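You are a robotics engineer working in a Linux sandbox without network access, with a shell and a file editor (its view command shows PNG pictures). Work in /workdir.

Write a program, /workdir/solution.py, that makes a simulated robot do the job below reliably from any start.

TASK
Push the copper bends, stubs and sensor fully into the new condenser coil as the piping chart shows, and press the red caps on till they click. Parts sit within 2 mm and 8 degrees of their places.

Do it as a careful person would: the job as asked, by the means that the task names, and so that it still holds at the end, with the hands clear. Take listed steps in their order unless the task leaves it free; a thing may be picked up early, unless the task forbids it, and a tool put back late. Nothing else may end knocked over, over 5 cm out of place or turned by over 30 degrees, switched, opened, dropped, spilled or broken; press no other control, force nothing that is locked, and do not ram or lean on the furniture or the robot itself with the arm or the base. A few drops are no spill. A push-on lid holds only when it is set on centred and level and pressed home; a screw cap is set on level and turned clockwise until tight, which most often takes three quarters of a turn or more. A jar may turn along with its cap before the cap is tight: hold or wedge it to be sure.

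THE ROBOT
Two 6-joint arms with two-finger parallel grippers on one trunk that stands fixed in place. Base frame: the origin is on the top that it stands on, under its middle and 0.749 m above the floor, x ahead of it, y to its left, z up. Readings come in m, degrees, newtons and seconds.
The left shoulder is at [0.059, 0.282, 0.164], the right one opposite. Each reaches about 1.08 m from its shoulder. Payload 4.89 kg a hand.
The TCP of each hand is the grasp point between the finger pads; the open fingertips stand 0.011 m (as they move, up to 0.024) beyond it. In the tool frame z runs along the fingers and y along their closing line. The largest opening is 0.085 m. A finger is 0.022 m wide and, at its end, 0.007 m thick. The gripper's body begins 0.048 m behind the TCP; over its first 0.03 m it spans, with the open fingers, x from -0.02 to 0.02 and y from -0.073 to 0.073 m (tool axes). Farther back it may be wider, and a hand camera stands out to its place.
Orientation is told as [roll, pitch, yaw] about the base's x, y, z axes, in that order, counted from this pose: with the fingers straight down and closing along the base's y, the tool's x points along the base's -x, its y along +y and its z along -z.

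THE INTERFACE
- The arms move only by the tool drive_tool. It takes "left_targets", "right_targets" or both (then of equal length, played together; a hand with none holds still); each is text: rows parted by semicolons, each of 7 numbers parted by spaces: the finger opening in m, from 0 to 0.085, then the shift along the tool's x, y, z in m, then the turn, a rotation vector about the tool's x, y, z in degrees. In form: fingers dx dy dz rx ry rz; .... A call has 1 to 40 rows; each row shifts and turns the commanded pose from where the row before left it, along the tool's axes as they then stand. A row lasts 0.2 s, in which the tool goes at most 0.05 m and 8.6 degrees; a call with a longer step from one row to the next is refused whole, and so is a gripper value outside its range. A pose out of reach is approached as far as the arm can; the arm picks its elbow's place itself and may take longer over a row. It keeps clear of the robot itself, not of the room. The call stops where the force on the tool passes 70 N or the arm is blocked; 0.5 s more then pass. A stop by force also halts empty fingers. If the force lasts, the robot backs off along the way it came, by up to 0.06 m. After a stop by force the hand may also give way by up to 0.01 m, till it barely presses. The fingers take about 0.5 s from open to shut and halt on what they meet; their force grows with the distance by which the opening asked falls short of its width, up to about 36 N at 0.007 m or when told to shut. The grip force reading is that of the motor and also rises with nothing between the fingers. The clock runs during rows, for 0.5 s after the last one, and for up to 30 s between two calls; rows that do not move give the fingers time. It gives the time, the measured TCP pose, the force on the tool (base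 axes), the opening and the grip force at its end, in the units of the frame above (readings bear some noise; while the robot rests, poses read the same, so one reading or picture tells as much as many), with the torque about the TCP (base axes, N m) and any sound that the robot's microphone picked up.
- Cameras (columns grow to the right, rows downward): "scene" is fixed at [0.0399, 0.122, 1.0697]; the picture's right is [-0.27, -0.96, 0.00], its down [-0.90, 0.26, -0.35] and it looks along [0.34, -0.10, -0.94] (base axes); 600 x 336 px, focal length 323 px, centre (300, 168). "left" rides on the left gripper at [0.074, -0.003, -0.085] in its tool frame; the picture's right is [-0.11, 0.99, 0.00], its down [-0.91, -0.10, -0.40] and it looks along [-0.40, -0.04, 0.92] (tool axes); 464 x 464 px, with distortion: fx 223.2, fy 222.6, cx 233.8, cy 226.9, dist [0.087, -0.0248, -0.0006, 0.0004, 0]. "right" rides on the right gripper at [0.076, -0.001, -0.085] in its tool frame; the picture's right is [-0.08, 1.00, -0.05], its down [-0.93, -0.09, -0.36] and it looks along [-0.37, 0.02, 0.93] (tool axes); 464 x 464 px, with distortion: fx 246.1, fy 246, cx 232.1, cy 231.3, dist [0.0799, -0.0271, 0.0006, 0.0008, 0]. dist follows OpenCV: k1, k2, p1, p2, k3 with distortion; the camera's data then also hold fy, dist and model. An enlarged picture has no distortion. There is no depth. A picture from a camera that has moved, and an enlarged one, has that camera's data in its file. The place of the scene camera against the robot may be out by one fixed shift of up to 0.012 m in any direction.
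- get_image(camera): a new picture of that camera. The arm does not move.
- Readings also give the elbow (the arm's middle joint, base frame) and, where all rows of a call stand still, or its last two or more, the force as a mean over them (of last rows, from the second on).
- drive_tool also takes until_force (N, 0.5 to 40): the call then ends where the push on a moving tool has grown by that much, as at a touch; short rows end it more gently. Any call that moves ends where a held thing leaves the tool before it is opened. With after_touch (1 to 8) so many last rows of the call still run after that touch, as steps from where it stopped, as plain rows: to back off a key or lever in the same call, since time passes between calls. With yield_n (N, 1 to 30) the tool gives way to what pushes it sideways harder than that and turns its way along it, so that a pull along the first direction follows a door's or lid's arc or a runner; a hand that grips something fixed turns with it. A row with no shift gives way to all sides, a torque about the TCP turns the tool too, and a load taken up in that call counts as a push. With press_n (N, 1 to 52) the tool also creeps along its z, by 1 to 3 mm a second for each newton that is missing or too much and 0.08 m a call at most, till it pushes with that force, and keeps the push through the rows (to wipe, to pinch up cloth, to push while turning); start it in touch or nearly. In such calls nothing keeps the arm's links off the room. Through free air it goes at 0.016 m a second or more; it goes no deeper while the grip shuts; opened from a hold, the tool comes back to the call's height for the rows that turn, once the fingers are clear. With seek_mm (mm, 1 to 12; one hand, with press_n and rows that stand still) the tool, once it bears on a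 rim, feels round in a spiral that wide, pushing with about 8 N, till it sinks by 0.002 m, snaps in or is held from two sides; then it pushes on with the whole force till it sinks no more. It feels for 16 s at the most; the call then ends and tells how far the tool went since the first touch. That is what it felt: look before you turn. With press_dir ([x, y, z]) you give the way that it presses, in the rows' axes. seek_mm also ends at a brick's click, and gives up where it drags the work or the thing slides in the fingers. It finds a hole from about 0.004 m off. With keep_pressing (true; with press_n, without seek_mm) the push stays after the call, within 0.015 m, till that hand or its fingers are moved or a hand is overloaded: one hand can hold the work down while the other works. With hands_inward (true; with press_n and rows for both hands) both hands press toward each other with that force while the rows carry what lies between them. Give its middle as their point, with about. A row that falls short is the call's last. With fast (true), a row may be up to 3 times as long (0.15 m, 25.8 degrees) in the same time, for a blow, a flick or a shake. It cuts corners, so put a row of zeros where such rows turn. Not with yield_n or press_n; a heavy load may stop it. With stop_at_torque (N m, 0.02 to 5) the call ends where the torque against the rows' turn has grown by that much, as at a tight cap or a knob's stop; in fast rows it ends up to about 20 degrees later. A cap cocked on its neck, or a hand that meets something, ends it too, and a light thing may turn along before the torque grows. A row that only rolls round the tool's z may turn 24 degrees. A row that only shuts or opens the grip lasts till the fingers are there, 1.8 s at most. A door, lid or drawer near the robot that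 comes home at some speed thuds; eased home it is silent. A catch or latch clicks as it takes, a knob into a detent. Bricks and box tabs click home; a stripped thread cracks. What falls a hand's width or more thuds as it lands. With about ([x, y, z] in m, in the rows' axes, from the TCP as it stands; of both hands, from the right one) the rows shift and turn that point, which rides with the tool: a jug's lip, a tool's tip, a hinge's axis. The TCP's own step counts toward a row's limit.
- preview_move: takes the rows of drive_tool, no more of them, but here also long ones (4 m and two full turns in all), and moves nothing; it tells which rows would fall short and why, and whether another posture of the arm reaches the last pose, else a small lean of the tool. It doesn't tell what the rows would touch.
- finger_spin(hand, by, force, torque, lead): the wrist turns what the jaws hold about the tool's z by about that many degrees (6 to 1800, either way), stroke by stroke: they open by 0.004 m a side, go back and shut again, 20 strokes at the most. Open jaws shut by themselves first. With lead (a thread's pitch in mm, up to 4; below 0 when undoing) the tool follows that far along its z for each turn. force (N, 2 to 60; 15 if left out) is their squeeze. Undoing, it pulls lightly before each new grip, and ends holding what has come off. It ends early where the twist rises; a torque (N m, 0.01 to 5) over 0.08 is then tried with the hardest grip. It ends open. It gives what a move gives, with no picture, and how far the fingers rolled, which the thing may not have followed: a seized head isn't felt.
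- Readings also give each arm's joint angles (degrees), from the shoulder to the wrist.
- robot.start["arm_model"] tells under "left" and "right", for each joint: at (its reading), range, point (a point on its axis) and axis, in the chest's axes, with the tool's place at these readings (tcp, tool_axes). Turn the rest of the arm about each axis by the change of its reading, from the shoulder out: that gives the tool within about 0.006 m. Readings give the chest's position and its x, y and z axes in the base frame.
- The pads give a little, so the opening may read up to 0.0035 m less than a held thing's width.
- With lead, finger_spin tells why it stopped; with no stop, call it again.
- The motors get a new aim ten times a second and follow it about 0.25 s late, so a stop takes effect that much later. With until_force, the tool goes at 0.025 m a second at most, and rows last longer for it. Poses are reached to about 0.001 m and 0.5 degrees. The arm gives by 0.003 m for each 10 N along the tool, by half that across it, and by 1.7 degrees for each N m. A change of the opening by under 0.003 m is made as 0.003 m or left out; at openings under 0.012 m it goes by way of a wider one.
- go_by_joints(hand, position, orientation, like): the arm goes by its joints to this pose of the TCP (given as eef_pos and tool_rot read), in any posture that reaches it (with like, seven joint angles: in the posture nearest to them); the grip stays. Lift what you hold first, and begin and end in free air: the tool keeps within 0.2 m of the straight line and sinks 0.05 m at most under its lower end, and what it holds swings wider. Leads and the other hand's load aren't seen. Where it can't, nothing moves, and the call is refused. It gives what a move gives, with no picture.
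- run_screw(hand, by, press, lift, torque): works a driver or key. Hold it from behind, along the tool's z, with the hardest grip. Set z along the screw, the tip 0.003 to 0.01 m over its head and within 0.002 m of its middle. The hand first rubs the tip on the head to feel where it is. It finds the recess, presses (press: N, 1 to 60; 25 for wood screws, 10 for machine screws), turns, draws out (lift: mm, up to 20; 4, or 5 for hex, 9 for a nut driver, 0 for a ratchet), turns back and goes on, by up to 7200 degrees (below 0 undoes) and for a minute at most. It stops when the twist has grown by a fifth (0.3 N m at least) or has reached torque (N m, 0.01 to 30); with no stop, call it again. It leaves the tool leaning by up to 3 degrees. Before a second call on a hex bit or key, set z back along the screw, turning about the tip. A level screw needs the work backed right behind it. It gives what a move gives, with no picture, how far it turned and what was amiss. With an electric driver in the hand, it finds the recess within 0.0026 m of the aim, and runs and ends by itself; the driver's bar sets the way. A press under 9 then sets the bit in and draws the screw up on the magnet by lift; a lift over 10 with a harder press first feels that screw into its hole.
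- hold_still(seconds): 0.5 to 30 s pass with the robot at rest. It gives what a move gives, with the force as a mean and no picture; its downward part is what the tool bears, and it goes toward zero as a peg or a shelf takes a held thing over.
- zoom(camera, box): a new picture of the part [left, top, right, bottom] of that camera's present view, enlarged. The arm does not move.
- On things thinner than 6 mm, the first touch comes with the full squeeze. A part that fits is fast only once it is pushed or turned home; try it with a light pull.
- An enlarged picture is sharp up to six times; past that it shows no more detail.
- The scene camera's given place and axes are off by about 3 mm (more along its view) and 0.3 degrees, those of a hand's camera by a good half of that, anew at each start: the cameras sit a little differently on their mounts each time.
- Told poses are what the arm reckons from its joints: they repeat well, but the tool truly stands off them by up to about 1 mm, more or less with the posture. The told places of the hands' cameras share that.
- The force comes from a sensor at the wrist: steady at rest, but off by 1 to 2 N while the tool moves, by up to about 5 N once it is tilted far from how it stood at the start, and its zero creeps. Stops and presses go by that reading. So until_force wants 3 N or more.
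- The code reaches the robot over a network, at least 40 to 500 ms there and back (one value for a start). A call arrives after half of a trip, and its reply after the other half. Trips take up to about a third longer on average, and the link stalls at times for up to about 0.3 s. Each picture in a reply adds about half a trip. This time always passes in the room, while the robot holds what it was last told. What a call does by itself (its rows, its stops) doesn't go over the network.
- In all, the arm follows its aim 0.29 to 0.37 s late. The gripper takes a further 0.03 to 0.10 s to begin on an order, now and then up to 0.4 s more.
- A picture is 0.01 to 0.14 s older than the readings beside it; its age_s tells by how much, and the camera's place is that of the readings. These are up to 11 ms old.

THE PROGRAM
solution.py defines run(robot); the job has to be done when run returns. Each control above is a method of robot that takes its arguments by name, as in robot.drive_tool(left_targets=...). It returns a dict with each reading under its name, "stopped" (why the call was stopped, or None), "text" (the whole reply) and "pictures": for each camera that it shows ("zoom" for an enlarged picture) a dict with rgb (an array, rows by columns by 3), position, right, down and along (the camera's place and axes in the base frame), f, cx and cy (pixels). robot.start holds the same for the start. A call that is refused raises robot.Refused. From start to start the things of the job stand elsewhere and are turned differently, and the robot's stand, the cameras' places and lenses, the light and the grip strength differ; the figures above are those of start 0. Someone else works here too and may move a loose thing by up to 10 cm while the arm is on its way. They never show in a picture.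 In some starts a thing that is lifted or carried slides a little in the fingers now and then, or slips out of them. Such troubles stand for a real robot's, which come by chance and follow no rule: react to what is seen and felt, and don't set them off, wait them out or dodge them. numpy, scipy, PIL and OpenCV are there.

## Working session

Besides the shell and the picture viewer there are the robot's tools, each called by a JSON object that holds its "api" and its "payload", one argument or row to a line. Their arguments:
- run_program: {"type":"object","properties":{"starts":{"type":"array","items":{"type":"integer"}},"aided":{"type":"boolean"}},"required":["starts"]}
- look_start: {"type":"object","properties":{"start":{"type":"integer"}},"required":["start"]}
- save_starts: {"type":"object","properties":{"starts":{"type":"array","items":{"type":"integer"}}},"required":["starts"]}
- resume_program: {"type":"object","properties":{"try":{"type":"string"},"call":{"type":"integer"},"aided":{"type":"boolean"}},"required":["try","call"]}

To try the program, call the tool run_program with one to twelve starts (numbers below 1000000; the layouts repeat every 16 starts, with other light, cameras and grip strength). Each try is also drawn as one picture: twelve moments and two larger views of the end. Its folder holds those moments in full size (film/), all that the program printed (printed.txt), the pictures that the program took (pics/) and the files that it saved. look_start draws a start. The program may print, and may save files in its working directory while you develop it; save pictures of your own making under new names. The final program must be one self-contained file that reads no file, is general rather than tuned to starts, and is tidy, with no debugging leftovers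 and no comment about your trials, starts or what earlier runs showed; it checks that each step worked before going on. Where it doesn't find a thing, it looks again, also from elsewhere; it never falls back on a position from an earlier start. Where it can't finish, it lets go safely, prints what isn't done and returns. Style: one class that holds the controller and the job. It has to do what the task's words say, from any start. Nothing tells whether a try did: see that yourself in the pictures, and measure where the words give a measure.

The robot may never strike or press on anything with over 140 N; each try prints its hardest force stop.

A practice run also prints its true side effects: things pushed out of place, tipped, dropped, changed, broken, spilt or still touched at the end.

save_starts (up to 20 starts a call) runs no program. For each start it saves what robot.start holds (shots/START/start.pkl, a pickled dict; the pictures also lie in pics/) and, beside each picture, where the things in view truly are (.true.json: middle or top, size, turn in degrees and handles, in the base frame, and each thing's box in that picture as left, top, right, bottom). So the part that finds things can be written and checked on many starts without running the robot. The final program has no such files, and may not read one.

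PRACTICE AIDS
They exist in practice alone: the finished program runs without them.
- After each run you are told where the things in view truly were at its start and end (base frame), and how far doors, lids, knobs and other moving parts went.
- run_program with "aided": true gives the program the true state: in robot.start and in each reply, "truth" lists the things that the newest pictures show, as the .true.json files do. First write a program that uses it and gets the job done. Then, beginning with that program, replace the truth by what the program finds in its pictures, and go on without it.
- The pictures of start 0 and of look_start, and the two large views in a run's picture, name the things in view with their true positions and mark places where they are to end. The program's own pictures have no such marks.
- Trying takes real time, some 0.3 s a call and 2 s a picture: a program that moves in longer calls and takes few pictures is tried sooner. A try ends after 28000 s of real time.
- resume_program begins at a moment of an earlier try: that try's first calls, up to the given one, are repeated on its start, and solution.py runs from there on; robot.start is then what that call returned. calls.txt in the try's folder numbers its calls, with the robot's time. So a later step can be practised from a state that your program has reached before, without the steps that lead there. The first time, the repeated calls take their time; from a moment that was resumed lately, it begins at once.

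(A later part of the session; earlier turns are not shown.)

```bash
cd /workdir/dev; sed -n 420,860p main.py
```

```text
    """The image's values at these pixels; zero outside it."""
    where = pixels.reshape(len(pixels), -1, 2).astype(np.float32)
    values = cv2.remap(image, where, None, cv2.INTER_LINEAR)
    return values.reshape(pixels.shape[:-1] + image.shape[2:])


def blurred(image, sigma):
    return cv2.GaussianBlur(image.astype(np.float32), (0, 0), sigma)


def ramp(values, low, high):
    return np.clip((values - low) / (high - low), 0, 1).astype(np.float32)


def disc(radius):
    return cv2.getStructuringElement(cv2.MORPH_ELLIPSE, (2 * round(radius) + 1,) * 2)


def shown(view, solids):
    """The mask of where the solids lie in a view."""
    height, width = view.rgb.shape[:2]
    pixels = grid(np.arange(1.5, height, 4), np.arange(1.5, width, 4))[..., ::-1]
    hit = crossed(view.camera[:3, 3], rays_of(view, pixels), solids)
    return cv2.resize(hit.astype(np.float32), (width, height))


def silhouette(rings, border):
    """The mask of a run of projected rings, and where its first pixel lies."""
    corner = np.floor(rings.min((0, 1))) - border
    mask = np.zeros((np.ceil(rings.max((0, 1))) - corner + border + 1).astype(int)[::-1], np.uint8)
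    fine = np.round((rings - corner) * 16).astype(np.int32)
    for i in range(len(fine) - 1):
        cv2.fillConvexPoly(mask, cv2.convexHull(fine[i:i + 2].reshape(-1, 2)), 1, shift=4)
    return mask, corner


class CoilFitter:
    """Drives both arms and does the job. A step that does not work raises RuntimeError."""

    def __init__(self, robot):
        self.robot = robot
        self.state = robot.start
        self.aim = {hand: self.tool(hand) for hand in SIDE}
        self.gap = dict.fromkeys(SIDE, WIDE)
        self.trim = {hand: np.eye(4) for hand in SIDE}
        self.tone = {}
        self.lens = {hand: self.view_of(hand, robot.start["pictures"][hand]) for hand in SIDE}
        self.mount = {hand: inv(self.tool(hand)) @ self.lens[hand].camera for hand in SIDE}
        self.pan_limit = dict.fromkeys(SIDE, JOINT_RANGE[0, 0])
        self.coil = {}
        self.work = np.eye(4)
        self.chart = None
        self.scale = 1.0
        self.slots = []
        self.parts = []
        self.held = None
        self.slides = {hand: [0.0] for hand in SIDE}
        self.worker = "right"
        self.surveys = 0
        self.surveyed = False
        self.clicks = 0
        self.mishaps = []
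        self.tried = []
        self.random = np.random.default_rng(0)

    # ------------------------------------------------------------------ room to move

    def shape(self, kind):
        return shape(kind, self.scale)

    def screens(self):
        """What stands high enough to hide a part, apart from the arms."""
        solids = [trunk()] + [arm_base(hand) for hand in SIDE]
        if self.coil:
            solids += [moved(self.work, boxes(np.array(COIL_TOP) * self.scale)),
                       moved(self.work, boxes(TALL_FIXTURES))]
        else:
            solids.append(boxes([((0.56, -2, 0), (1, 2, 2)), ((0.35, -2, 0), (1, 2, 0.29))]))
        if self.chart is not None:
            solids.append(self.chart)
        elif self.coil:
            solids.append(moved(self.work, boxes([((0.17, -0.4, 0), (0.4, 0.4, 0.12)),
                                                  ((0.22, -0.4, 0), (0.4, 0.4, 0.28))])))
        solids += [moved(self.work @ slot.pose, self.shape(slot.kind).solids)
                   for slot in self.slots if slot.filled]
        return np.vstack(solids)

    def low_fixtures(self):
        things = (((0, 0, 0), COIL_FOOT), ((-0.105, 0, 0), HOLDER),
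                  ((0.0175, 0.305, 0), RACK), ((0.0175, -0.305, 0), RACK))
        return np.vstack([moved(self.work @ pose(place), boxes(np.array(corners) * self.scale))
                          for place, corners in things] + [boxes(ARM_PLATES)])

    def bench(self):
        return boxes([((-1, -2, -1), (2, 2, self.work[2, 3]))])

    def obstacles(self, but=None):
        loose = [moved(part.pose, self.shape(part.kind).solids) for part in self.parts if part is not but]
        return np.vstack([self.screens(), self.low_fixtures()] + loose)

    def arm_solids(self, hand):
        """The whole arm as it stands now; the last solid is its camera."""
        frames = arm_frames(hand, np.delete(self.state[hand + "_joint angles"], 2))
        return np.vstack([moved(frame, link) for frame, link in zip(frames, link_solids())]
                         + [moved(self.tool(hand), hand_solids(self.gap[hand]))])

    def clearance(self, hand, tool, gap, solids, floor=-0.001, load=None):
        """The arm's room among the solids, weighted by how much each part of it needs; -1 out of reach."""
        spheres = hand_balls(gap) if load is None else np.vstack([hand_balls(gap), load])
        lowest = (apply(tool, spheres[:, :3])[:, 2] - spheres[:, 3]).min() - self.work[2, 3]
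        joints = joints_for(hand, tool) if lowest > floor else None
        if joints is None:
            return -1.0
        shoulder, elbow, wrist, _ = arm_frames(hand, joints)
        upper_arm = np.vstack([arm_base(hand), moved(shoulder, link_solids()[0])])
        forearm = padded(moved(elbow, link_solids()[1]), 0.007)
        solids = np.vstack([solids, parking(OTHER[hand], self.pan_limit[OTHER[hand]]).solids])
        return min(spacing(tool, spheres, np.vstack([solids, forearm])),
                   spacing(elbow, link_balls()[1], solids),
                   spacing(wrist, link_balls()[2], np.vstack([solids, upper_arm, self.bench()])),
                   3 * spacing(shoulder, link_balls()[0], trunk()),
                   3 * spacing(tool, HAND_GUARD, upper_arm) - max(gap - 0.035, 0),
                   5 * lowest + 0.0025,
                   0.015 * min(ELBOW_LIMIT - joints[2], joints[0] - self.pan_limit[hand]))

    def load(self, hand):
        """What the hand carries, as spheres in the tool frame."""
        if self.held is None or hand != self.worker:
            return None
        return balls(moved(self.held.pose, self.shape(self.held.kind).solids))

    @staticmethod
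    def sweep(hand, start, end):
        """Tool poses, a row apart, along the straight way between two sets of joint angles."""
        probe = [arm_frames(hand, joints)[3] for joints in np.linspace(start, end, 7)]
        steps = [inv(a) @ b for a, b in zip(probe, probe[1:])]
        rows = 6 * max(max(norm(step[:3, 3]) / 0.043, norm(turn_of(step)) / 7.8) for step in steps)
        return [arm_frames(hand, joints)[3] for joints in np.linspace(start, end, int(rows) + 2)[1:]]

    @staticmethod
    def effort(start, end):
        return norm((end - start) * [1.3, 1.2, 1.0, 0.5, 0.8, 0.6]) / 100

    def route(self, hand, goal, detours=0):
        """The shortest clear way to the goal through raised poses and random detours, or None."""
        solids = np.vstack([self.obstacles(), padded(self.arm_solids(OTHER[hand]), ARMS_APART)])
        start, gap, load = self.aim[hand], self.gap[hand], self.load(hand)
        ends = [(end, self.clearance(hand, end, gap, solids, -1, load)) for end in (start, goal)]
        if joints_for(hand, start) is None or ends[1][1] <= 0:
            return None

        def clear(tool):
            need = min(room - 0.2 * abs(room) + 0.12 * norm(tool[:3, 3] - end[:3, 3]) for end, room in ends)
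            return self.clearance(hand, tool, gap, solids, 0.02, load) > min(need, 0.025)

        stops = [raised(end, height) for end in (start, goal) for height in (0.06, 0.13, 0.22)]
        stops += [pose(np.array([x, y * SIDE[hand], 0.36]) - end[:3, 3]) @ end
                  for x, y in ((0.38, 0.2), (0.4, 0.5)) for end in (start, goal, DOWN)]
        stops += [pose(self.random.normal((0, 0, 0.05), 0.06)) @ end @ pose(turn=self.random.normal(0, 12, 3))
                  for end in (start, goal) * detours]
        nodes = [joints_for(hand, tool) for tool in [start, goal] + list(filter(clear, stops))]
        ways, queue = {}, [(0.0, 0.0, 0, 0)]
        while queue and 1 not in ways:
            _, cost, node, before = heapq.heappop(queue)
            if node in ways:
                continue
            leg = self.sweep(hand, nodes[before], nodes[node]) if node else []
            if all(map(clear, leg)):
                ways[node] = ways.get(before, []) + leg
                for after, joints in enumerate(nodes):
                    total = cost + self.effort(nodes[node], joints) + 0.03
                    heapq.heappush(queue, (total + self.effort(joints, nodes[1]), total, after, node))
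        return ways.get(1)

    # ------------------------------------------------------------------ moving

    def tool(self, hand):
        frame = pose(self.state[hand + "_eef_pos"])
        frame[:3, :3] = Rotation.from_euler("xyz", self.state[hand + "_tool_rot"], True).as_matrix()
        return frame @ DOWN

    def stands_at(self, hand, goal):
        miss = inv(goal) @ self.tool(hand)
        return norm(miss[:3, 3]) < 0.004 and norm(turn_of(miss)) < 2

    def drive(self, hand, rows, **options):
        """Plays rows of shifts and turns; tells whether the call was stopped."""
        text = "; ".join(" ".join(f"{v:.6f}" for v in (self.gap[hand], *row)) for row in rows)
        try:
            self.state = self.robot.drive_tool(**{hand + "_targets": text}, **options)
        except self.robot.Refused as refusal:
            raise RuntimeError(f"a move was refused: {refusal}") from refusal
        heard = str(self.state.get("heard", ""))
        self.clicks += "snap" in heard or "click" in heard
        if self.held is not None and self.gap[self.worker] == 0:
            self.check_grip()
        return bool(self.state["stopped"])

    def settle(self, hand, goal):
        """Lets a free hand catch up, then makes up a small miss; tells whether it was stopped."""
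        for share in (0, 1):
            miss = inv(self.tool(hand)) @ goal
            free = norm(miss[:3, 3]) < 0.012 and norm(self.state[hand + "_wrist_force"]) < 7
            row = share * free * np.r_[miss[:3, 3], np.clip(turn_of(miss), -4, 4)]
            if not self.stands_at(hand, goal) and self.drive(hand, [row]):
                return True
        return False

    def follow(self, hand, way, step=0.048, **options):
        """Moves in straight lines through the poses; tells whether it got to the last."""
        poses = [self.aim[hand]]
        for goal in way:
            start, change = poses[-1], inv(poses[-1]) @ goal
            shift, turn = change[:3, 3], turn_of(change)
            count = int(max(norm(shift) / step, norm(turn) / 8.4)) + 1
            poses += [start @ pose(shift * i / count, turn * i / count) for i in range(1, count + 1)]
        steps = [inv(a) @ b for a, b in zip(poses, poses[1:])]
        rows = [(*change[:3, 3], *turn_of(change)) for change in steps]
        stopped = any(self.drive(hand, rows[i:i + 40], **options) for i in range(0, len(rows), 40))
        if not (stopped or options):
            stopped = self.settle(hand, poses[-1])
        arrived = not stopped and self.stands_at(hand, poses[-1])
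        miss = inv(poses[-1]) @ self.tool(hand)
        share = 0.0 if options and not stopped else 0.3 if arrived else 1.0
        self.aim[hand] = poses[-1] @ pose(share * miss[:3, 3], share * turn_of(miss))
        return arrived

    def go(self, hand, *way, **options):
        if not self.follow(hand, way, **options):
            raise RuntimeError(f"the {hand} hand was held up")

    def back_off(self, hand, height, step=0.02):
        """Rises out of a touch, after which the arm's aim has to be read anew."""
        goal = raised(self.aim[hand], height)
        self.follow(hand, [goal], step)
        if self.state["stopped"]:
            self.follow(hand, [goal], step, until_force=20)
        self.aim[hand] = self.tool(hand)

    def travel(self, hand, goal, onward=()):
        """Goes round all obstacles. Parks the other arm if it is in the way, here or onward."""
        other, way = padded(self.arm_solids(OTHER[hand]), ARMS_APART), None
        if all(self.clearance(hand, tool, self.gap[hand], other, -1) > 0 for tool in onward):
            way = self.route(hand, goal) or self.route(hand, goal, 8)
        if way is None:
            self.park(OTHER[hand])
            way = self.route(hand, goal) or self.route(hand, goal, 25)
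        if way is None:
            raise RuntimeError(f"the {hand} hand has no clear way")
        self.go(hand, *way)

    def park(self, hand):
        """Takes the arm out of the work, if there is a way."""
        goal = parking(hand, self.pan_limit[hand]).tool
        if not self.stands_at(hand, goal):
            way = self.route(hand, goal) or self.route(hand, goal, 25)
            if way is not None:
                self.go(hand, *way)

    def set_gap(self, hand, gap):
        gap = round(min(gap, WIDE), 3)
        if gap != self.gap[hand]:
            self.gap[hand] = gap
            if self.drive(hand, [STILL] * 2):
                self.aim[hand] = self.tool(hand)
                self.drive(hand, [STILL] * 2)

    def force(self, hand):
        return self.state[hand + "_wrist_force"][2]

    def press(self, hand, force):
        """Bears down until the wrist reads this force, aiming inwards as far as the arm yields outwards."""
        inwards = unit((apply(MIRROR[hand], SHOULDER) - self.aim[hand][:3, 3]) * [1, 1, 0])
        way = (0.18 * inwards - [0, 0, 1]) @ self.aim[hand][:3, :3]
        lowest = self.tool(hand)[2, 3] - 0.015
        for gain in (0.75, 1, 1, 1, 1, 1, 1, 1):
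            missing = force - self.force(hand)
            if missing < 2 or self.tool(hand)[2, 3] < lowest:
                break
            count = int(missing / 7) + 1
            row = (*gain * ARM_YIELD * missing / count * way, 0, 0, 0)
            if self.drive(hand, [row] * count + [STILL]):
                break
        self.aim[hand] = self.tool(hand)
        return self.aim[hand][2, 3]

    def feel_down(self, hand, goal, force):
        """Creeps to the goal or until it meets something; gives the height left to go."""
        self.follow(hand, [goal], 0.0012, until_force=force)
        return self.tool(hand)[2, 3] - goal[2, 3]

    def easiest(self, hand, choices, gap, room, test=None):
        """Of (cost, pose) choices, the cheapest to get to that leaves this much room."""
        now, solids, ranked = joints_for(hand, self.aim[hand]), self.obstacles(), []
        for cost, tool in choices:
            joints = joints_for(hand, tool)
            if joints is not None and now is not None:
                ranked.append((cost + self.effort(now, joints), tool))
        for _, tool in sorted(ranked, key=lambda choice: choice[0]):
            if self.clearance(hand, tool, gap, solids) > room and (test is None or test(tool)):
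                return tool
        raise RuntimeError(f"the {hand} hand has no room there")

    def visit(self, hand, frame, yaw=0.0, pitch=0.0):
        """Takes the open hand to a viewpoint, or as near to it as there is room; False if it cannot."""
        turned = downward((0, 0, 0), yaw, pitch)
        offsets = lattice((0, 0.04, 0.08, 0.14), np.arange(4) * 0.05 * SIDE[hand], (0, 0.03, 0.06))
        choices = [(8 * abs(offset).sum(), frame @ pose(offset, (0, 100 * offset[0], 0)) @ turned)
                   for offset in offsets]
        try:
            self.set_gap(hand, WIDE)
            self.travel(hand, self.easiest(hand, choices, WIDE, 0.02))
            return True
        except RuntimeError:
            return False

    # ------------------------------------------------------------------ taking pictures

    def view_of(self, hand, picture):
        camera = pose(picture["position"])
        axes = np.array([picture["right"], picture["down"], picture["along"]]).T
        camera[:3, :3] = Rotation.from_matrix(axes).as_matrix()
        return SimpleNamespace(
            rgb=np.asarray(picture["rgb"]), camera=camera @ self.trim[hand],
            focal=np.array([picture["f"], picture.get("fy", picture["f"])]),
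            centre=np.array([picture["cx"], picture["cy"]]) - 0.5, dist=picture.get("dist", (0, 0)))

    def look(self, hand, point=None, radius=0.06):
        """A picture by the hand's camera, whole or enlarged round a point."""
        if point is None:
            return self.view_of(hand, self.robot.get_image(camera=hand)["pictures"][hand])
        lens = self.lens[hand]
        lens.camera, size = self.tool(hand) @ self.mount[hand], np.array(lens.rgb.shape[1::-1])
        half = int(np.clip(radius * pixels_per_metre(lens, point), size.min() / 12 + 1, size.min() / 2))
        middle = np.clip(project(lens, point), half, size - half).astype(int)
        box = [int(v) for v in (*(middle - half), *(middle + half))]
        return self.view_of(hand, self.robot.zoom(camera=hand, box=box)["pictures"]["zoom"])

    @staticmethod
    def mark_colours(view, point, gains, backdrop):
        """Maps copper, red and blue things about as far off as the point. Warmth is red over green."""
        detail, view.balanced = pixels_per_metre(view, point), np.minimum(view.rgb * gains, 255)
        log = np.log(blurred(view.balanced, 0.7 if detail < 1500 else 1.2) + 8)
        view.warmth, yellow = log[..., 0] - log[..., 1], log[..., 1] - log[..., 2]
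        window = np.ones((int(0.012 * detail) * 2 + 1,) * 2, np.uint8)
        ground = cv2.morphologyEx(cv2.medianBlur(view.warmth, 5), cv2.MORPH_OPEN, window)
        view.ground, view.light = np.maximum(ground, backdrop), log.mean(2)
        view.warm = ramp(view.warmth - view.ground, 0.04, 0.14)
        view.red = ramp(view.warmth - yellow, 0.28, 0.48)
        view.blue = ramp(-view.warmth - yellow, 0.05, 0.35)

    def mark_parts(self, view, point, gains, backdrop):
        """Marks the colours, with a tube's gleams and dark bore, but without the coil's blue foot."""
        self.mark_colours(view, point, gains, backdrop)
        detail = pixels_per_metre(view, point)

        def shaped(image, operation, radius):
            return cv2.morphologyEx(image, operation, disc(radius * detail))

        core = shaped(ramp(view.warm, 0.3, 1), cv2.MORPH_OPEN, 0.0005)
        gleam = ramp(shaped(shaped(view.light, cv2.MORPH_OPEN, 0.0005), cv2.MORPH_TOPHAT, 0.005), 0.2, 0.35)
        gleam *= shaped(core, cv2.MORPH_DILATE, 0.0025) * (1 - view.blue)
        added = np.maximum(shaped(np.maximum(core, gleam), cv2.MORPH_CLOSE, 0.0045) - view.warm, 0)
        view.warm += added
        view.warmth += added * np.maximum(view.ground + 0.2 - view.warmth, 0)
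        view.red = shaped(view.red, cv2.MORPH_DILATE, 0.0007)
        plate = shown(view, moved(self.work, boxes(np.array(COIL_FOOT) * self.scale, 0.002))) > 0
        tint = blurred(view.balanced[..., 2] - view.balanced[..., 0], 1)
        paint = tint[plate & (view.blue * view.seen > 0.5)]
        if len(paint):
            view.blue[plate] *= ramp(tint[plate] / np.percentile(paint, 70), 1.3, 1.7)

    @staticmethod
    def colour_map(view, colour):
        """How much each pixel looks like this colour; copper and red may pass for each other."""
        if colour == "blue":
            return view.blue
        return view.warm * (0.6 + 0.4 * (view.red if colour == "red" else 1 - view.red))

    def tone_of(self, views):
        """A camera's gains that make the coil's end plate grey, and the warmth of the bench under them."""
        def colours(spots):
            return np.vstack([sample(blurred(view.rgb, 1.5), project(view, apply(self.work, spots)))
                              for view in views])

        plate = colours(END_PLATE * self.scale)
        plate = plate[(plate.min(1) > 30) & (plate.max(1) < 245)]
        grey = np.median(unit(plate), 0) if len(plate) > 20 else np.ones(3)
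        gains = grey.max() / grey
        wood = colours(lattice((-0.1, -0.08, 0.08, 0.1, 0.12), np.linspace(-0.2, 0.2, 41), 0)) * gains
        log = np.log(wood[wood[:, 0] > 1.1 * wood[:, 2] + 15] + 8)
        return gains, np.median(log[:, 0] - log[:, 1]) if len(log) else 0.15

    def look_down(self, hand, point, radius=None):
        """A picture of the bench, with its parts and what is hidden in it marked."""
        view = self.look(hand) if radius is None else self.look(hand, point, radius)
        arms = np.vstack([self.arm_solids(hand)[:-1], self.arm_solids(OTHER[hand])])
        view.seen = ramp(shown(view, np.vstack([self.screens(), padded(arms, 0.002)])), 0.5, 0)
        self.mark_parts(view, point, *self.tone[hand, "whole" if radius is None else "zoom"])
        return view

    def vantage(self, hand, point, earlier):
        """A tool pose with a slanting view of the point from a new side, as little hidden as can be."""
        choices, solids = [], self.screens()
        for yaw, pitch, right, down in itertools.product(range(0, 360, 30), (0, -15, 20),
                                                         (-0.4, 0, 0.4), (-0.4, -0.1)):
            tool = downward((0, 0, 0), yaw, pitch)
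            camera = tool @ self.mount[hand]
            sight = camera[:3, :3] @ unit(np.array([right, down, 1]))
            apart = min([math.degrees(math.acos(min(sight @ unit(point - view.camera[:3, 3]), 1)))
                         for view in earlier] + [55])
            cost = abs(math.degrees(math.acos(-sight[2])) - 35) / 15 + (55 - apart) / 8 + abs(pitch) / 60
            cost += self.random.uniform(0, 2 * self.failures(point))
            choices += [(cost + 10 * far, pose(point - far * sight - camera[:3, 3]) @ tool)
                        for far in (0.25, 0.32, 0.42)]
        around = point + lattice((-0.004, 0.004), (-0.004, 0.004), (-0.015, 0.025))
        widely = point + lattice((-0.012, 0, 0.012), (-0.012, 0, 0.012), 0)

        def hidden(tool, points):
            eye = (tool @ self.mount[hand])[:3, 3]
            upper_arm = moved(arm_frames(hand, joints_for(hand, tool))[0], link_solids()[0])
            return crossed(eye, points - eye, np.vstack([solids, upper_arm])).mean()

        for points, most in ((around, 0), (widely, 0.25), (widely, 0.7)):
            with suppress(RuntimeError):
                return self.easiest(hand, choices, self.gap[hand], 0.025,
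                                    lambda tool: hidden(tool, points) <= most)
        raise RuntimeError(f"the {hand} hand gets no view of a part")

    # ------------------------------------------------------------------ the coil and its chart

    @staticmethod
    def spot_coil(view):
        """x, y, z, yaw and scale of the coil from the pattern of its tube ends, or None."""
        plane = grid(np.arange(0.08, 0.65, 0.0015), np.arange(-0.4, 0.4, 0.0015) + view.camera[1, 3],
                     RIM_HEIGHT)
        log = np.log(blurred(view.rgb, 0.8) + 8)
        warmth = sample(log[..., 0] - log[..., 1], project(view, plane))
        spots = blurred(warmth, 4.5) - blurred(warmth, 8)
        spots = plane[(spots == cv2.dilate(spots, np.ones((13, 13)))) & (spots > 0.015)][:, :2]
        tree, spots, holes = cKDTree(spots), spots @ [1, 1j], HOLES[:, :2] @ [1, 1j]
```

```bash
cd /workdir/dev; sed -n 860,1300p main.py
```

```text
        tree, spots, holes = cKDTree(spots), spots @ [1, 1j], HOLES[:, :2] @ [1, 1j]
        tint, fits = log[..., 0] - log[..., 2] - 1, []
        for first, second in itertools.permutations(spots, 2):
            factor = (second - first) / (holes[10] - holes[1])
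            if 0.88 < abs(factor) < 1.12 and factor.real > 0:
                laid = first + factor * (holes - holes[1])
                miss, match = tree.query(np.c_[laid.real, laid.imag])
                good = miss < 0.006
                if good.sum() >= 20:
                    factor, middle = np.polyfit(holes[good], spots[match][good], 1)
                    plate = middle + factor * (END_PLATE[:, :2] @ [1, 1j])
                    plate = np.c_[plate.real, plate.imag, END_PLATE[:, 2]]
                    doubt = sample(tint, project(view, plate)).mean() - good.sum() / 100
                    fits.append((doubt, good.sum(), factor, middle))
        _, count, factor, middle = min(fits, key=lambda fit: fit[0], default=(0, 0, 0, 0))
        if count < 23:
            return None
        return np.array([middle.real, middle.imag, RIM_HEIGHT, np.angle(factor, True), abs(factor)])

    @staticmethod
    def rim_points(coil, radius):
        """Points round all the rims, and their outward directions."""
        around = np.linspace(0, 2 * np.pi, 20, endpoint=False)
        spokes = np.tile(np.c_[np.cos(around), np.sin(around), 0 * around], (24, 1))
        frame = pose(coil[:3], (0, 0, coil[3]))
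        points = (np.repeat(HOLES * [1, 1, 0], 20, 0) + radius * spokes) * coil[4]
        return apply(frame, points), spokes @ frame[:3, :3].T

    def rim_edges(self, view, camera, coil, radius, reach):
        """Where the view shows rims against the end plate: their numbers, pixels and normals."""
        points, spokes = self.rim_points(coil, radius)
        slant = (camera[:3, 3] - points) / (camera[2, 3] - coil[2])
        pixels = project(view, points, camera)
        inside = ((pixels > 10) & (pixels < np.array(view.rgb.shape[1::-1]) - 10)).all(1)
        offsets = np.linspace(-reach, reach, 41)
        lines = project(view, points[:, None] + spokes[:, None] * offsets[:, None], camera)
        colours = sample(blurred(view.rgb, 0.8), lines)
        fall = -np.gradient(colours[..., 0] - colours[..., 2], axis=1) * np.exp(-(offsets / reach) ** 2 / 2)
        peak = fall.argmax(1)
        use = inside & ((slant * spokes).sum(1) < 0.08) & (norm(slant, axis=1) < 1.25)
        if use.sum() < 20:
            raise RuntimeError("the coil is out of view")
        use = np.flatnonzero(use & (peak % 40 > 0) & (fall.max(1) > 0.4 * np.median(fall.max(1)[use])))
        along = unit(project(view, points + np.cross([0, 0, 1e-3], spokes), camera) - pixels)
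        return use, lines[use, peak[use]], along[use, ::-1] * [1, -1]

    def fit_coil(self, views, coil, rim_height=None):
        """Fits the coil, and the camera's error on its mount, to the rims in several views."""
        prior = np.r_[coil, RIM_RADIUS, np.zeros(6)]
        spread = np.r_[0.02, 0.02, 0.01, 3, 0.03, 0.0002, [0.002] * 3, [0.2] * 3]
        values = prior.copy()
        if rim_height is not None:
            prior[2], spread[2] = rim_height, 0.0001

        def misses(trial, edges):
            points = self.rim_points(trial, trial[5])[0]
            trim = pose(trial[6:9], trial[9:])
            off = [((found - project(view, points[use], view.camera @ trim)) * normals).sum(1)
                   for view, (use, found, normals) in zip(views, edges)]
            return np.r_[0.3 * np.arcsinh(np.concatenate(off) / 0.5), (trial - prior) / spread]

        for reach in (0.005, 0.004, 0.003, 0.002, 0.0012, 0.0012):
            trim = pose(values[6:9], values[9:])
            edges = [self.rim_edges(view, view.camera @ trim, values, values[5], reach) for view in views]
            result = least_squares(misses, values, x_scale=spread, args=(edges,), max_nfev=12)
            values = result.x
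        if np.median(abs(result.fun)) > 0.3:
            raise RuntimeError("the coil's tube ends do not fit the pictures")
        return values[:5], pose(values[6:9], values[9:])

    def place_coil(self, hand, coil):
        self.scale = float(coil[4])
        self.work = self.coil[hand] = pose(coil[:3] - [0, 0, RIM_HEIGHT * coil[4]], (0, 0, coil[3]))
        finished = moved(self.work, boxes(np.array(FITTED_PARTS) * self.scale))
        self.pan_limit = {either: pan_limit(either, finished) for either in SIDE}

    def find_coil(self):
        for hand, x, y in (("right", 0.33, -0.08), ("right", 0.36, -0.2), ("left", 0.33, 0.05),
                           ("left", 0.42, -0.08), ("right", 0.42, -0.32), ("left", 0.3, 0.2)):
            if self.visit(hand, pose((x, y, 0.37))):
                view = self.look(hand)
                coil = self.spot_coil(view)
                if coil is not None:
                    self.visit(hand, pose((x, coil[1] + np.copysign(0.12, coil[1] - y), 0.36)))
                    return self.fit_coil([view, self.look(hand)], coil)[0]
        raise RuntimeError("the coil was not found")

    def calibrate(self, hand, coil):
        """Measures the coil as this arm reckons it: by views from all round, and by a touch."""
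        frame, side, views, wide = raised(self.work, RIM_HEIGHT * self.scale), SIDE[hand], [], []
        for y, height, yaw, radius in ((0.12, 0.09, 0, 0.07), (0, 0.14, 80, 0.11), (0, 0.14, -30, 0.11),
                                       (0, 0.14, -140, 0.11), (0, 0.25, -60, 0.19), (-0.12, 0.09, 0, 0.07)):
            if self.visit(hand, frame @ pose((0.04 * (y != 0), y * side, height)), yaw * side):
                views.append(self.look(hand, apply(frame, (0, y * side, 0)), radius))
                wide += [self.look(hand)] if len(views) in (2, 3) else []
        if len(views) < 3:
            raise RuntimeError(f"the {hand} hand cannot get over the coil")
        self.place_coil(hand, self.fit_coil(views, coil)[0])
        self.tone[hand, "zoom"], self.tone[hand, "whole"] = self.tone_of(views), self.tone_of(wide)
        coil, self.trim[hand] = self.fit_coil(views, coil, self.touch_coil(hand))
        self.place_coil(hand, coil)
        return coil

    def touch_coil(self, hand):
        """The height of the coil's rims, felt with the shut fingertips."""
        self.set_gap(hand, 0)
        spots = HOLES * self.scale + [0, 0, fingertip(0) + 0.03]
        choices = [(30 * abs(spot[1]), self.work @ downward(spot)) for spot in spots]
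        above = self.easiest(hand, choices, 0, 0.025)
        self.travel(hand, above, [raised(above, -0.03)])
        zero = self.force(hand)
        self.go(hand, raised(above, -0.022), until_force=8)
        if self.feel_down(hand, raised(above, -0.04), 5) < 0.002:
            raise RuntimeError("the coil was not felt where it is seen")
        height = self.press(hand, zero + 11) - fingertip(0)
        self.back_off(hand, 0.05)
        return height

    def locate_chart(self, view):
        """The chart as a solid, and a function that gives the colours at places on its diagram."""
        picture = blurred(view.rgb, 0.8)
        log = np.log(picture + 8)
        vivid = ramp(log.max(2) - log.min(2), 0.3, 0.7)
        lean = pose(turn=(0, 30, 0))

        def pixels(places, boards):
            flat = apply(lean, np.c_[0 * places[:, 0], places[:, 1], places[:, 0] + 0.196])
            x, y, yaw, size = np.atleast_2d(boards).T[..., None]
            foot = x + 1j * y + size * np.exp(1j * np.radians(yaw)) * (flat[:, :2] @ [1, 1j])
            return project(view, apply(self.work, np.dstack([foot.real, foot.imag, size * flat[:, 2]])))

        bars = grid(-0.08, (np.arange(-2, 3)[:, None] * 0.079 + [-0.03, 0, 0.03]).ravel())
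        inked = np.vstack([HOLES[:, :2], WELL[:2], bars])
        blank = np.vstack([lattice((-0.095, -0.064, -0.028, 0.028), np.linspace(-0.17, 0.17, 8)),
                           lattice((-0.08, -0.013, 0.013), (-0.2, 0.2)),
                           grid(-0.08, np.arange(-1.5, 2) * 0.079)])

        def mismatch(boards, image):
            return sample(image, pixels(blank, boards)).mean(1) - sample(image, pixels(inked, boards)).mean(1)

        boards = grid(np.arange(0.12, 0.27, 0.008), np.arange(-0.2, 0.2, 0.008), np.arange(-12, 13, 4.0),
                      (0.97, 1.0, 1.03)).reshape(-1, 4)
        soft, steps = blurred(vivid, 2.5), np.vstack([np.zeros(4), np.diag([0.005, 0.005, 2, 0.015])])
        rough = np.concatenate([mismatch(some, soft) for some in np.array_split(boards, 10)])
        best = min((minimize(lambda b: mismatch(b, soft)[0], board, method="Nelder-Mead",
                             options={"initial_simplex": board + steps})
                    for board in boards[np.argsort(rough)[:8]]), key=lambda result: result.fun).x
        paper = np.median(sample(picture, pixels(blank, best))[0], 0) + 1
        frame = self.work @ pose((*best[:2], 0), (0, 0, best[2])) @ lean
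        solid = moved(frame, boxes(np.array(CHART) * best[3]))
        return solid, lambda places: sample(picture, pixels(places, best))[0] / paper

    @staticmethod
    def decode_chart(colours_at):
        """The (kind, holes) that the diagram shows, or None if they do not add up."""
        def tints(places):
            log = np.log(colours_at(places) + 0.05)
            return log - log.mean(1, keepdims=True)

        kinds = ("short", "tall", "necked", "collared", None)
        legend = np.vstack([tints(grid(-0.08, np.arange(2, -2, -1) * 0.079)), np.zeros(3)])

        def read(places):
            return [kinds[i] for i in norm(tints(places)[:, None] - legend, axis=2).argmin(1)]

        marks = read(HOLES)
        found = [(kind, (i,)) for i, kind in enumerate(marks) if kind in ("necked", "collared")]
        for i, j in itertools.combinations(range(24), 2):
            kind = marks[i]
            if kind == marks[j] and abs(norm(HOLES[i] - HOLES[j]) - SPAN.get(kind, 0)) < 0.001:
                line = read(np.linspace(HOLES[i], HOLES[j], 15))
                if line[7] is not None and line.count(None) <= 2:
                    found.append((kind, (i, j)))
        return found if sorted(i for _, holes in found for i in holes) == list(range(24)) else None

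    def read_chart(self):
        viewpoints = (0, 0, -38), (0.04, 0.1, -35), (0.03, -0.1, -35)
        for (x, y, pitch), hand in itertools.product(viewpoints, SIDE):
            if self.visit(hand, self.work @ pose((x, y, 0.34)), 0, pitch):
                solid, colours_at = self.locate_chart(self.look(hand))
                plan = self.decode_chart(colours_at)
                if plan:
                    break
        else:
            raise RuntimeError("the piping chart could not be read")
        self.chart = solid
        for kind, holes in plan:
            ends = HOLES[list(holes)]
            label = "-".join(("front ", "back ")[i // 12] + str(i % 12 + 1) for i in holes)
            self.add_slot(kind, label, ends.mean(0), np.angle((ends[-1] - ends[0]) @ [1, 1j, 0], True))
            if kind == "collared":
                self.add_slot("cap", label, ends[0] + [0, 0, HEIGHT[kind] - DEPTH[kind]])
        self.add_slot("sensor", "the well", WELL)

    def add_slot(self, kind, label, mouth, yaw=0.0):
        seat = pose((mouth - [0, 0, DEPTH[kind]]) * self.scale, (0, 0, yaw))
        self.slots.append(SimpleNamespace(kind=kind, label=label, pose=seat, filled=False, home=False))

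    def seat(self, hand, slot):
        """The pose of the part that sits home in this slot, as this arm reckons it."""
        return self.coil[hand] @ slot.pose

    def open_slots(self, kind):
        """The empty slots of this kind under which all that belongs there is home."""
        def under(low, high):
            return (norm((low.pose - high.pose)[:2, 3]) < 0.005
                    and (low.kind, high.kind) in (("short", "tall"), ("collared", "cap")))

        return [slot for slot in self.slots if slot.kind == kind and not slot.filled
                and all(low.home for low in self.slots if under(low, slot))]

    # ------------------------------------------------------------------ seeing the parts

    def laid(self, kind, rotation):
        """The pose of a part so turned that touches the ground, its middle above the origin."""
        frame = rotation @ pose(-self.shape(kind).middle)
        return raised(frame, -apply(frame, self.shape(kind).rings)[..., 2].min())

    def stances(self, kind, step=15):
        """The poses in which a part can stand or lie on the bench."""
        turns = [(0, yaw) for yaw in range(0, 180, step)] if kind in SPAN else [(0, 0), (180, 0)]
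        turns += [(90, yaw) for yaw in range(0, 360, step)]
        return [self.laid(kind, pose(turn=(0, 0, yaw)) @ pose(turn=(tilt, 0, 0))) for tilt, yaw in turns]

    def match(self, guesses, shifts, views):
        """For each group of shifts, a few shifted (kind, pose) that cover most of their colour."""
        centre = np.mean([apply(frame, self.shape(kind).middle) for kind, frame in guesses], 0)
        cells, scores = grid(np.arange(-54, 55), np.arange(-54, 55))[..., ::-1], 0
        for view in views:
            origin, cell = project(view, centre), 0.0015 * pixels_per_metre(view, centre)
            votes = {colour: sample(blurred((2.4 * self.colour_map(view, colour) - 1) * view.seen, cell / 2),
                                    origin + cell * cells) for colour in ("copper", "red", "blue")}
            offsets, rows = (project(view, centre + shifts) - origin) / cell, []
            for kind, frame in guesses:
                rows.append(0)
                for colour, rings in self.shape(kind).pieces.items():
                    rings = project(view, apply(frame, rings[:, ::2]))
                    mask, corner = silhouette((rings - origin) / cell * 3, 2)
                    mask = cv2.blur(mask.astype(np.float32), (3, 3))[::3, ::3]
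                    cover = cv2.filter2D(votes[colour], -1, mask, anchor=(0, 0),
                                         borderType=cv2.BORDER_CONSTANT)
                    rows[-1] += sample(cover, offsets + corner / 3 + 54)
            scores = scores + np.array(rows)
        found = []
        for group, table in zip(shifts, scores.swapaxes(0, 1)):
            found += varied((guesses[i][0], pose(group[table[i].argmax()]) @ guesses[i][1])
                            for i in np.argsort(-table.max(1)))
        return found

    def outline(self, kind, frame, view):
        """Points of the part on its outline in this view, and the outline's normals there."""
        body = self.shape(kind)
        cell = pixels_per_metre(view, frame[:3, 3]) / 3000
        mask, corner = silhouette(project(view, apply(frame, body.rings)) / cell, 2)
        line = max(cv2.findContours(mask, cv2.RETR_EXTERNAL, cv2.CHAIN_APPROX_NONE)[0], key=len)[:, 0]
        normals = unit(np.roll(line, -4, 0) - np.roll(line, 4, 0))[::3, ::-1] * [-1, 1]
        tree = cKDTree(project(view, apply(frame, body.skin)) / cell - corner)
        return body.skin[tree.query(line[::3] + 3 * normals)[1]], normals

    def edges(self, kind, frame, view, reach):
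        """For visible outline points: how far out the picture's edge lies, and how plain it is."""
        points, normals = self.outline(kind, frame, view)
        normals = normals * pixels_per_metre(view, frame[:3, 3])
        pixels, offsets = project(view, apply(frame, points)), np.linspace(-reach, reach, 31)
        lines = pixels[:, None] + normals[:, None] * offsets[:, None]
        step = 0.0005 * normals[:, None]
        fall = sample(view.warmth, lines - step) - sample(view.warmth, lines + step)
        if kind == "sensor":
            fall[points[:, 2] > 0.02105 * self.scale] *= -1
        fall *= np.exp(-(offsets / reach) ** 2 / 2)
        seen = np.minimum(sample(view.seen, pixels + 0.0015 * normals), sample(view.seen, pixels)) > 0.5
        plain = ramp(fall.max(1), 0.03, 0.12) * (fall.argmax(1) % 30 > 0)
        return points[seen], normals[seen], offsets[fall.argmax(1)][seen], plain[seen]

    def refine(self, kind, frame, views, spread):
        """Pulls a pose onto the edges in the views, as far as spread (shift, turn) makes likely."""
        pivot, change = pose(apply(frame, self.shape(kind).middle)), np.zeros(6)

        def changed(amounts):
            return pivot @ pose(*(amounts * spread).reshape(2, 3)) @ inv(pivot) @ frame

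        for reach in (0.004, 0.003, 0.0025, 0.002, 0.0015, 0.0012):
            rows, wanted = [np.eye(6)], [-change]
            nudged = [changed(change + 0.01 * axis) for axis in np.vstack([np.zeros(6), np.eye(6)])]
            for view in views:
                points, normals, off, plain = self.edges(kind, nudged[0], view, reach)
                out = np.array([(project(view, apply(trial, points)) * normals).sum(1) for trial in nudged])
                weight = np.sqrt(plain / (1 + (3 * off / reach) ** 2) ** 2) / 0.001
                rows.append(((out[1:] - out[0]) * 100 * weight / (normals ** 2).sum(1)).T)
                wanted.append(off * weight)
            change = change + np.linalg.lstsq(np.vstack(rows), np.concatenate(wanted), rcond=None)[0]
        return changed(change)

    def agreement(self, kind, frame, views):
        """From 0 to 1: how well the part's colours fill its silhouette and end there."""
        inside, union, body = 0.0, 1.0, self.shape(kind)
        for view in views:
            cell = pixels_per_metre(view, frame[:3, 3]) / 2000
            mask, corner = silhouette(project(view, apply(frame, body.rings)) / cell, 14)
            pixels = (np.indices(mask.shape)[::-1].transpose(1, 2, 0) + corner) * cell
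            seen = sample(view.seen, pixels)
            colour = np.max([sample(self.colour_map(view, name), pixels) for name in body.pieces], 0) * seen
            inside += (colour * mask).sum()
            union += (np.maximum(seen, 0.1) * mask + colour * (1 - mask)).sum()
        return inside / union

    def sharpness(self, kind, frame, views):
        """The share of the part's visible outline that lies on an edge in the views."""
        found = [self.edges(kind, frame, view, 0.002)[2:] for view in views]
        off, plain = (np.concatenate(values) for values in zip(*found))
        return (plain * ramp(abs(off), 0.0012, 0.0005)).sum() / (len(off) + 10)

    def fits(self, guesses, shifts, views, spread):
        """The likeliest of these guesses, each refined and rated by how well it explains close views."""
        found = []
        for kind, frame in self.match(guesses, shifts, views):
            frame = self.refine(kind, frame, views, np.array(spread))
            quality = math.sqrt(self.agreement(kind, frame, views) * self.sharpness(kind, frame, views))
            found.append(SimpleNamespace(kind=kind, pose=frame, quality=quality))
        return found

    def resting_guesses(self, point, reach, leaning=False):
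        """The ways in which any part may rest near the point, and its shifts at several heights."""
        foot, near = pose((*point[:2], self.work[2, 3])), np.arange(-reach, reach, 0.0015)
        guesses = [(kind, foot @ stance) for kind in HEIGHT for stance in self.stances(kind)]
        if leaning:
            turns = Rotation.from_quat(self.random.normal(size=(500, 4))).as_rotvec(degrees=True)
            guesses = [(kind, foot @ self.laid(kind, pose(turn=turn)))
                       for kind in HEIGHT for turn in (turns if kind in SPAN else turns[:150])]
        return guesses, grid(near, near, (0, 0.004, 0.008, 0.016)).reshape(-1, 4, 3).swapaxes(0, 1)

    def fit_resting(self, point, views):
        """The part that close views show at the point; rather one that rests on something."""
        supports = np.vstack([self.low_fixtures(), self.bench()])

        def merit(fit):
            afloat = abs(distances(apply(fit.pose, self.shape(fit.kind).skin), supports).min())
            return fit.quality - 0.12 * ramp(afloat, 0.0012, 0.004) - 3 * norm((self.middle(fit) - point)[:2])

        found = []
        for leaning in (False, True):
            if max(map(merit, found), default=0) < 0.7:
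                found += self.fits(*self.resting_guesses(point, 0.03, leaning), views,
                                   (0.005, 0.005, 0.002, 5 + 10 * leaning, 5 + 10 * leaning, 15))
        best = max(found, key=merit)
        if best.kind == "cap" and sum(self.cap_vote(best, view) for view in views) < 0:
            best.pose = best.pose @ pose(2 * self.shape("cap").middle, (180, 0, 0))
        return best

    def cap_vote(self, cap, view):
        """Above zero if the view bears out which end of the cap is its mouth, darker than its rim."""
        facing = unit(view.camera[:3, 3] - self.middle(cap)) @ cap.pose[:3, 2]
        ring = self.shape("cap").rings[0]
        end = cap.pose @ pose(2 * self.shape("cap").middle * (facing > 0))
        inner, rim = (project(view, apply(end, share * ring)) for share in (0.4, 0.8))
        hollow = ramp(abs(np.median(sample(view.light, rim)) - sample(view.light, inner)).mean(), 0.05, 0.25)
        return (0.5 - hollow) * facing ** 3 * sample(view.seen, rim).min()

    def find_parts(self, views):
        """The loose parts on which overlapping views of the bench agree, taken off them one by one."""
        space = apply(self.work, grid(np.arange(-0.33, 0.385, 0.003), np.arange(-0.62, 0.6, 0.003),
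                                      (0.008, 0.018, 0.03, 0.042, 0.054)))
        pixels = [project(view, space) for view in views]
        count = np.maximum(sum(sample(view.seen, where) for view, where in zip(views, pixels)), 1.4)
        parts, searched = [], set()
        for least_width in (1, 1, 3, 1):
            votes = sum(sample(np.maximum(view.warm, view.blue) * view.seen, where)
                        for view, where in zip(views, pixels))
            share = cv2.blur(votes / count, (least_width, least_width)).max(2)
            solid = cv2.dilate((share > 0.6).astype(np.uint8), np.ones((3, 3)))
            _, _, stats, middles = cv2.connectedComponentsWithStats(solid)
            spots = {(round(row), round(column), 1)
                     for column, row in middles[(stats[:, 4] > 12) & (stats[:, 2:4].max(1) < 60)]}
            for spot in sorted(spots - searched):
                part = self.sight(space[spot], views)
                if part and all(norm(self.middle(part) - self.middle(other)) > 0.014 for other in parts):
                    parts.append(part)
                    for view in views:
                        self.rub_out(part, view)
            searched |= spots
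        return parts

    def sight(self, point, views):
        """The part that the nearest of these distant views show at or beside the point, or None."""
        views = [view for view in views if sample(view.seen, project(view, point[None]))[0] > 0.5]
        views = sorted(views, key=lambda view: norm(view.camera[:3, 3] - point))[:4]
        guesses, shifts = self.resting_guesses(point, 0.036)
        shifts = shifts.reshape(1, -1, 3) * np.array([[[0.3, 0.3, 1]], [[1, 1, 1]]])
        best, most = None, 0.25
        for kind, frame in self.match(guesses, shifts, views) if views else []:
            quality = self.agreement(kind, frame, views)
            part = loose_part(kind, frame, quality)
            merit = quality - 6 * norm((self.middle(part) - point)[:2])
            if merit > most:
                best, most = part, merit
        return best

    def rub_out(self, part, view):
        rings = np.round(project(view, apply(part.pose, self.shape(part.kind).rings))).astype(np.int32)
        for image, i in itertools.product((view.warm, view.blue), range(len(rings) - 1)):
            hull = cv2.convexHull(rings[i:i + 2].reshape(-1, 2))
            cv2.polylines(cv2.fillConvexPoly(image, hull, 0), [hull], True, 0, 3)

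    def middle(self, part):
        return apply(part.pose, self.shape(part.kind).middle)

    def survey(self):
        """Looks over the whole bench, each time from somewhat different places."""
        shift = (0.0, -0.05, 0.04)[self.surveys % 3]
        self.surveys += 1
        views = []
        for hand in (self.worker, OTHER[self.worker]):
            for x, y in ((0.0, 0.09), (0.2, 0.09), (0.2, 0.28), (0.0, 0.28), (0.0, 0.46), (0.2, 0.46)):
                spot = self.work @ pose((x + shift, (y + shift / 2) * SIDE[hand], 0))
                if self.visit(hand, raised(spot, 0.33)):
                    views.append(self.look_down(hand, spot[:3, 3]))
        if len(views) < 2:
            raise RuntimeError("the bench could not be looked over")
        self.parts, self.surveyed = self.find_parts(views), True

    def examine(self, hand, part):
        """Settles a part's kind and pose by close views from two or three sides."""
        views, point = [], self.middle(part)
        for _ in range(3):
            self.travel(hand, self.vantage(hand, point, views))
            views.append(self.look_down(hand, point, 0.06))
            if len(views) > 1:
                fit = self.fit_resting(point, views)
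                if fit.quality > 0.7 and abs(fit.pose[2, 2]) > 0.95:
                    break
        if fit.quality < 0.3 and part.quality > 0.45:
            raise self.missing(f"the {NAME[part.kind]} is gone on a closer look")
        if fit.quality < 0.5:
            part.quality = 0
            raise RuntimeError(f"what looked like a {NAME[part.kind]} is none on a closer look")
        part.kind, part.pose, part.quality, part.examined = fit.kind, fit.pose, fit.quality, True

    def missing(self, message):
        """The error for a part that is not where it was thought to be; it calls for a new survey."""
        self.surveyed = False
        return RuntimeError(message)
```

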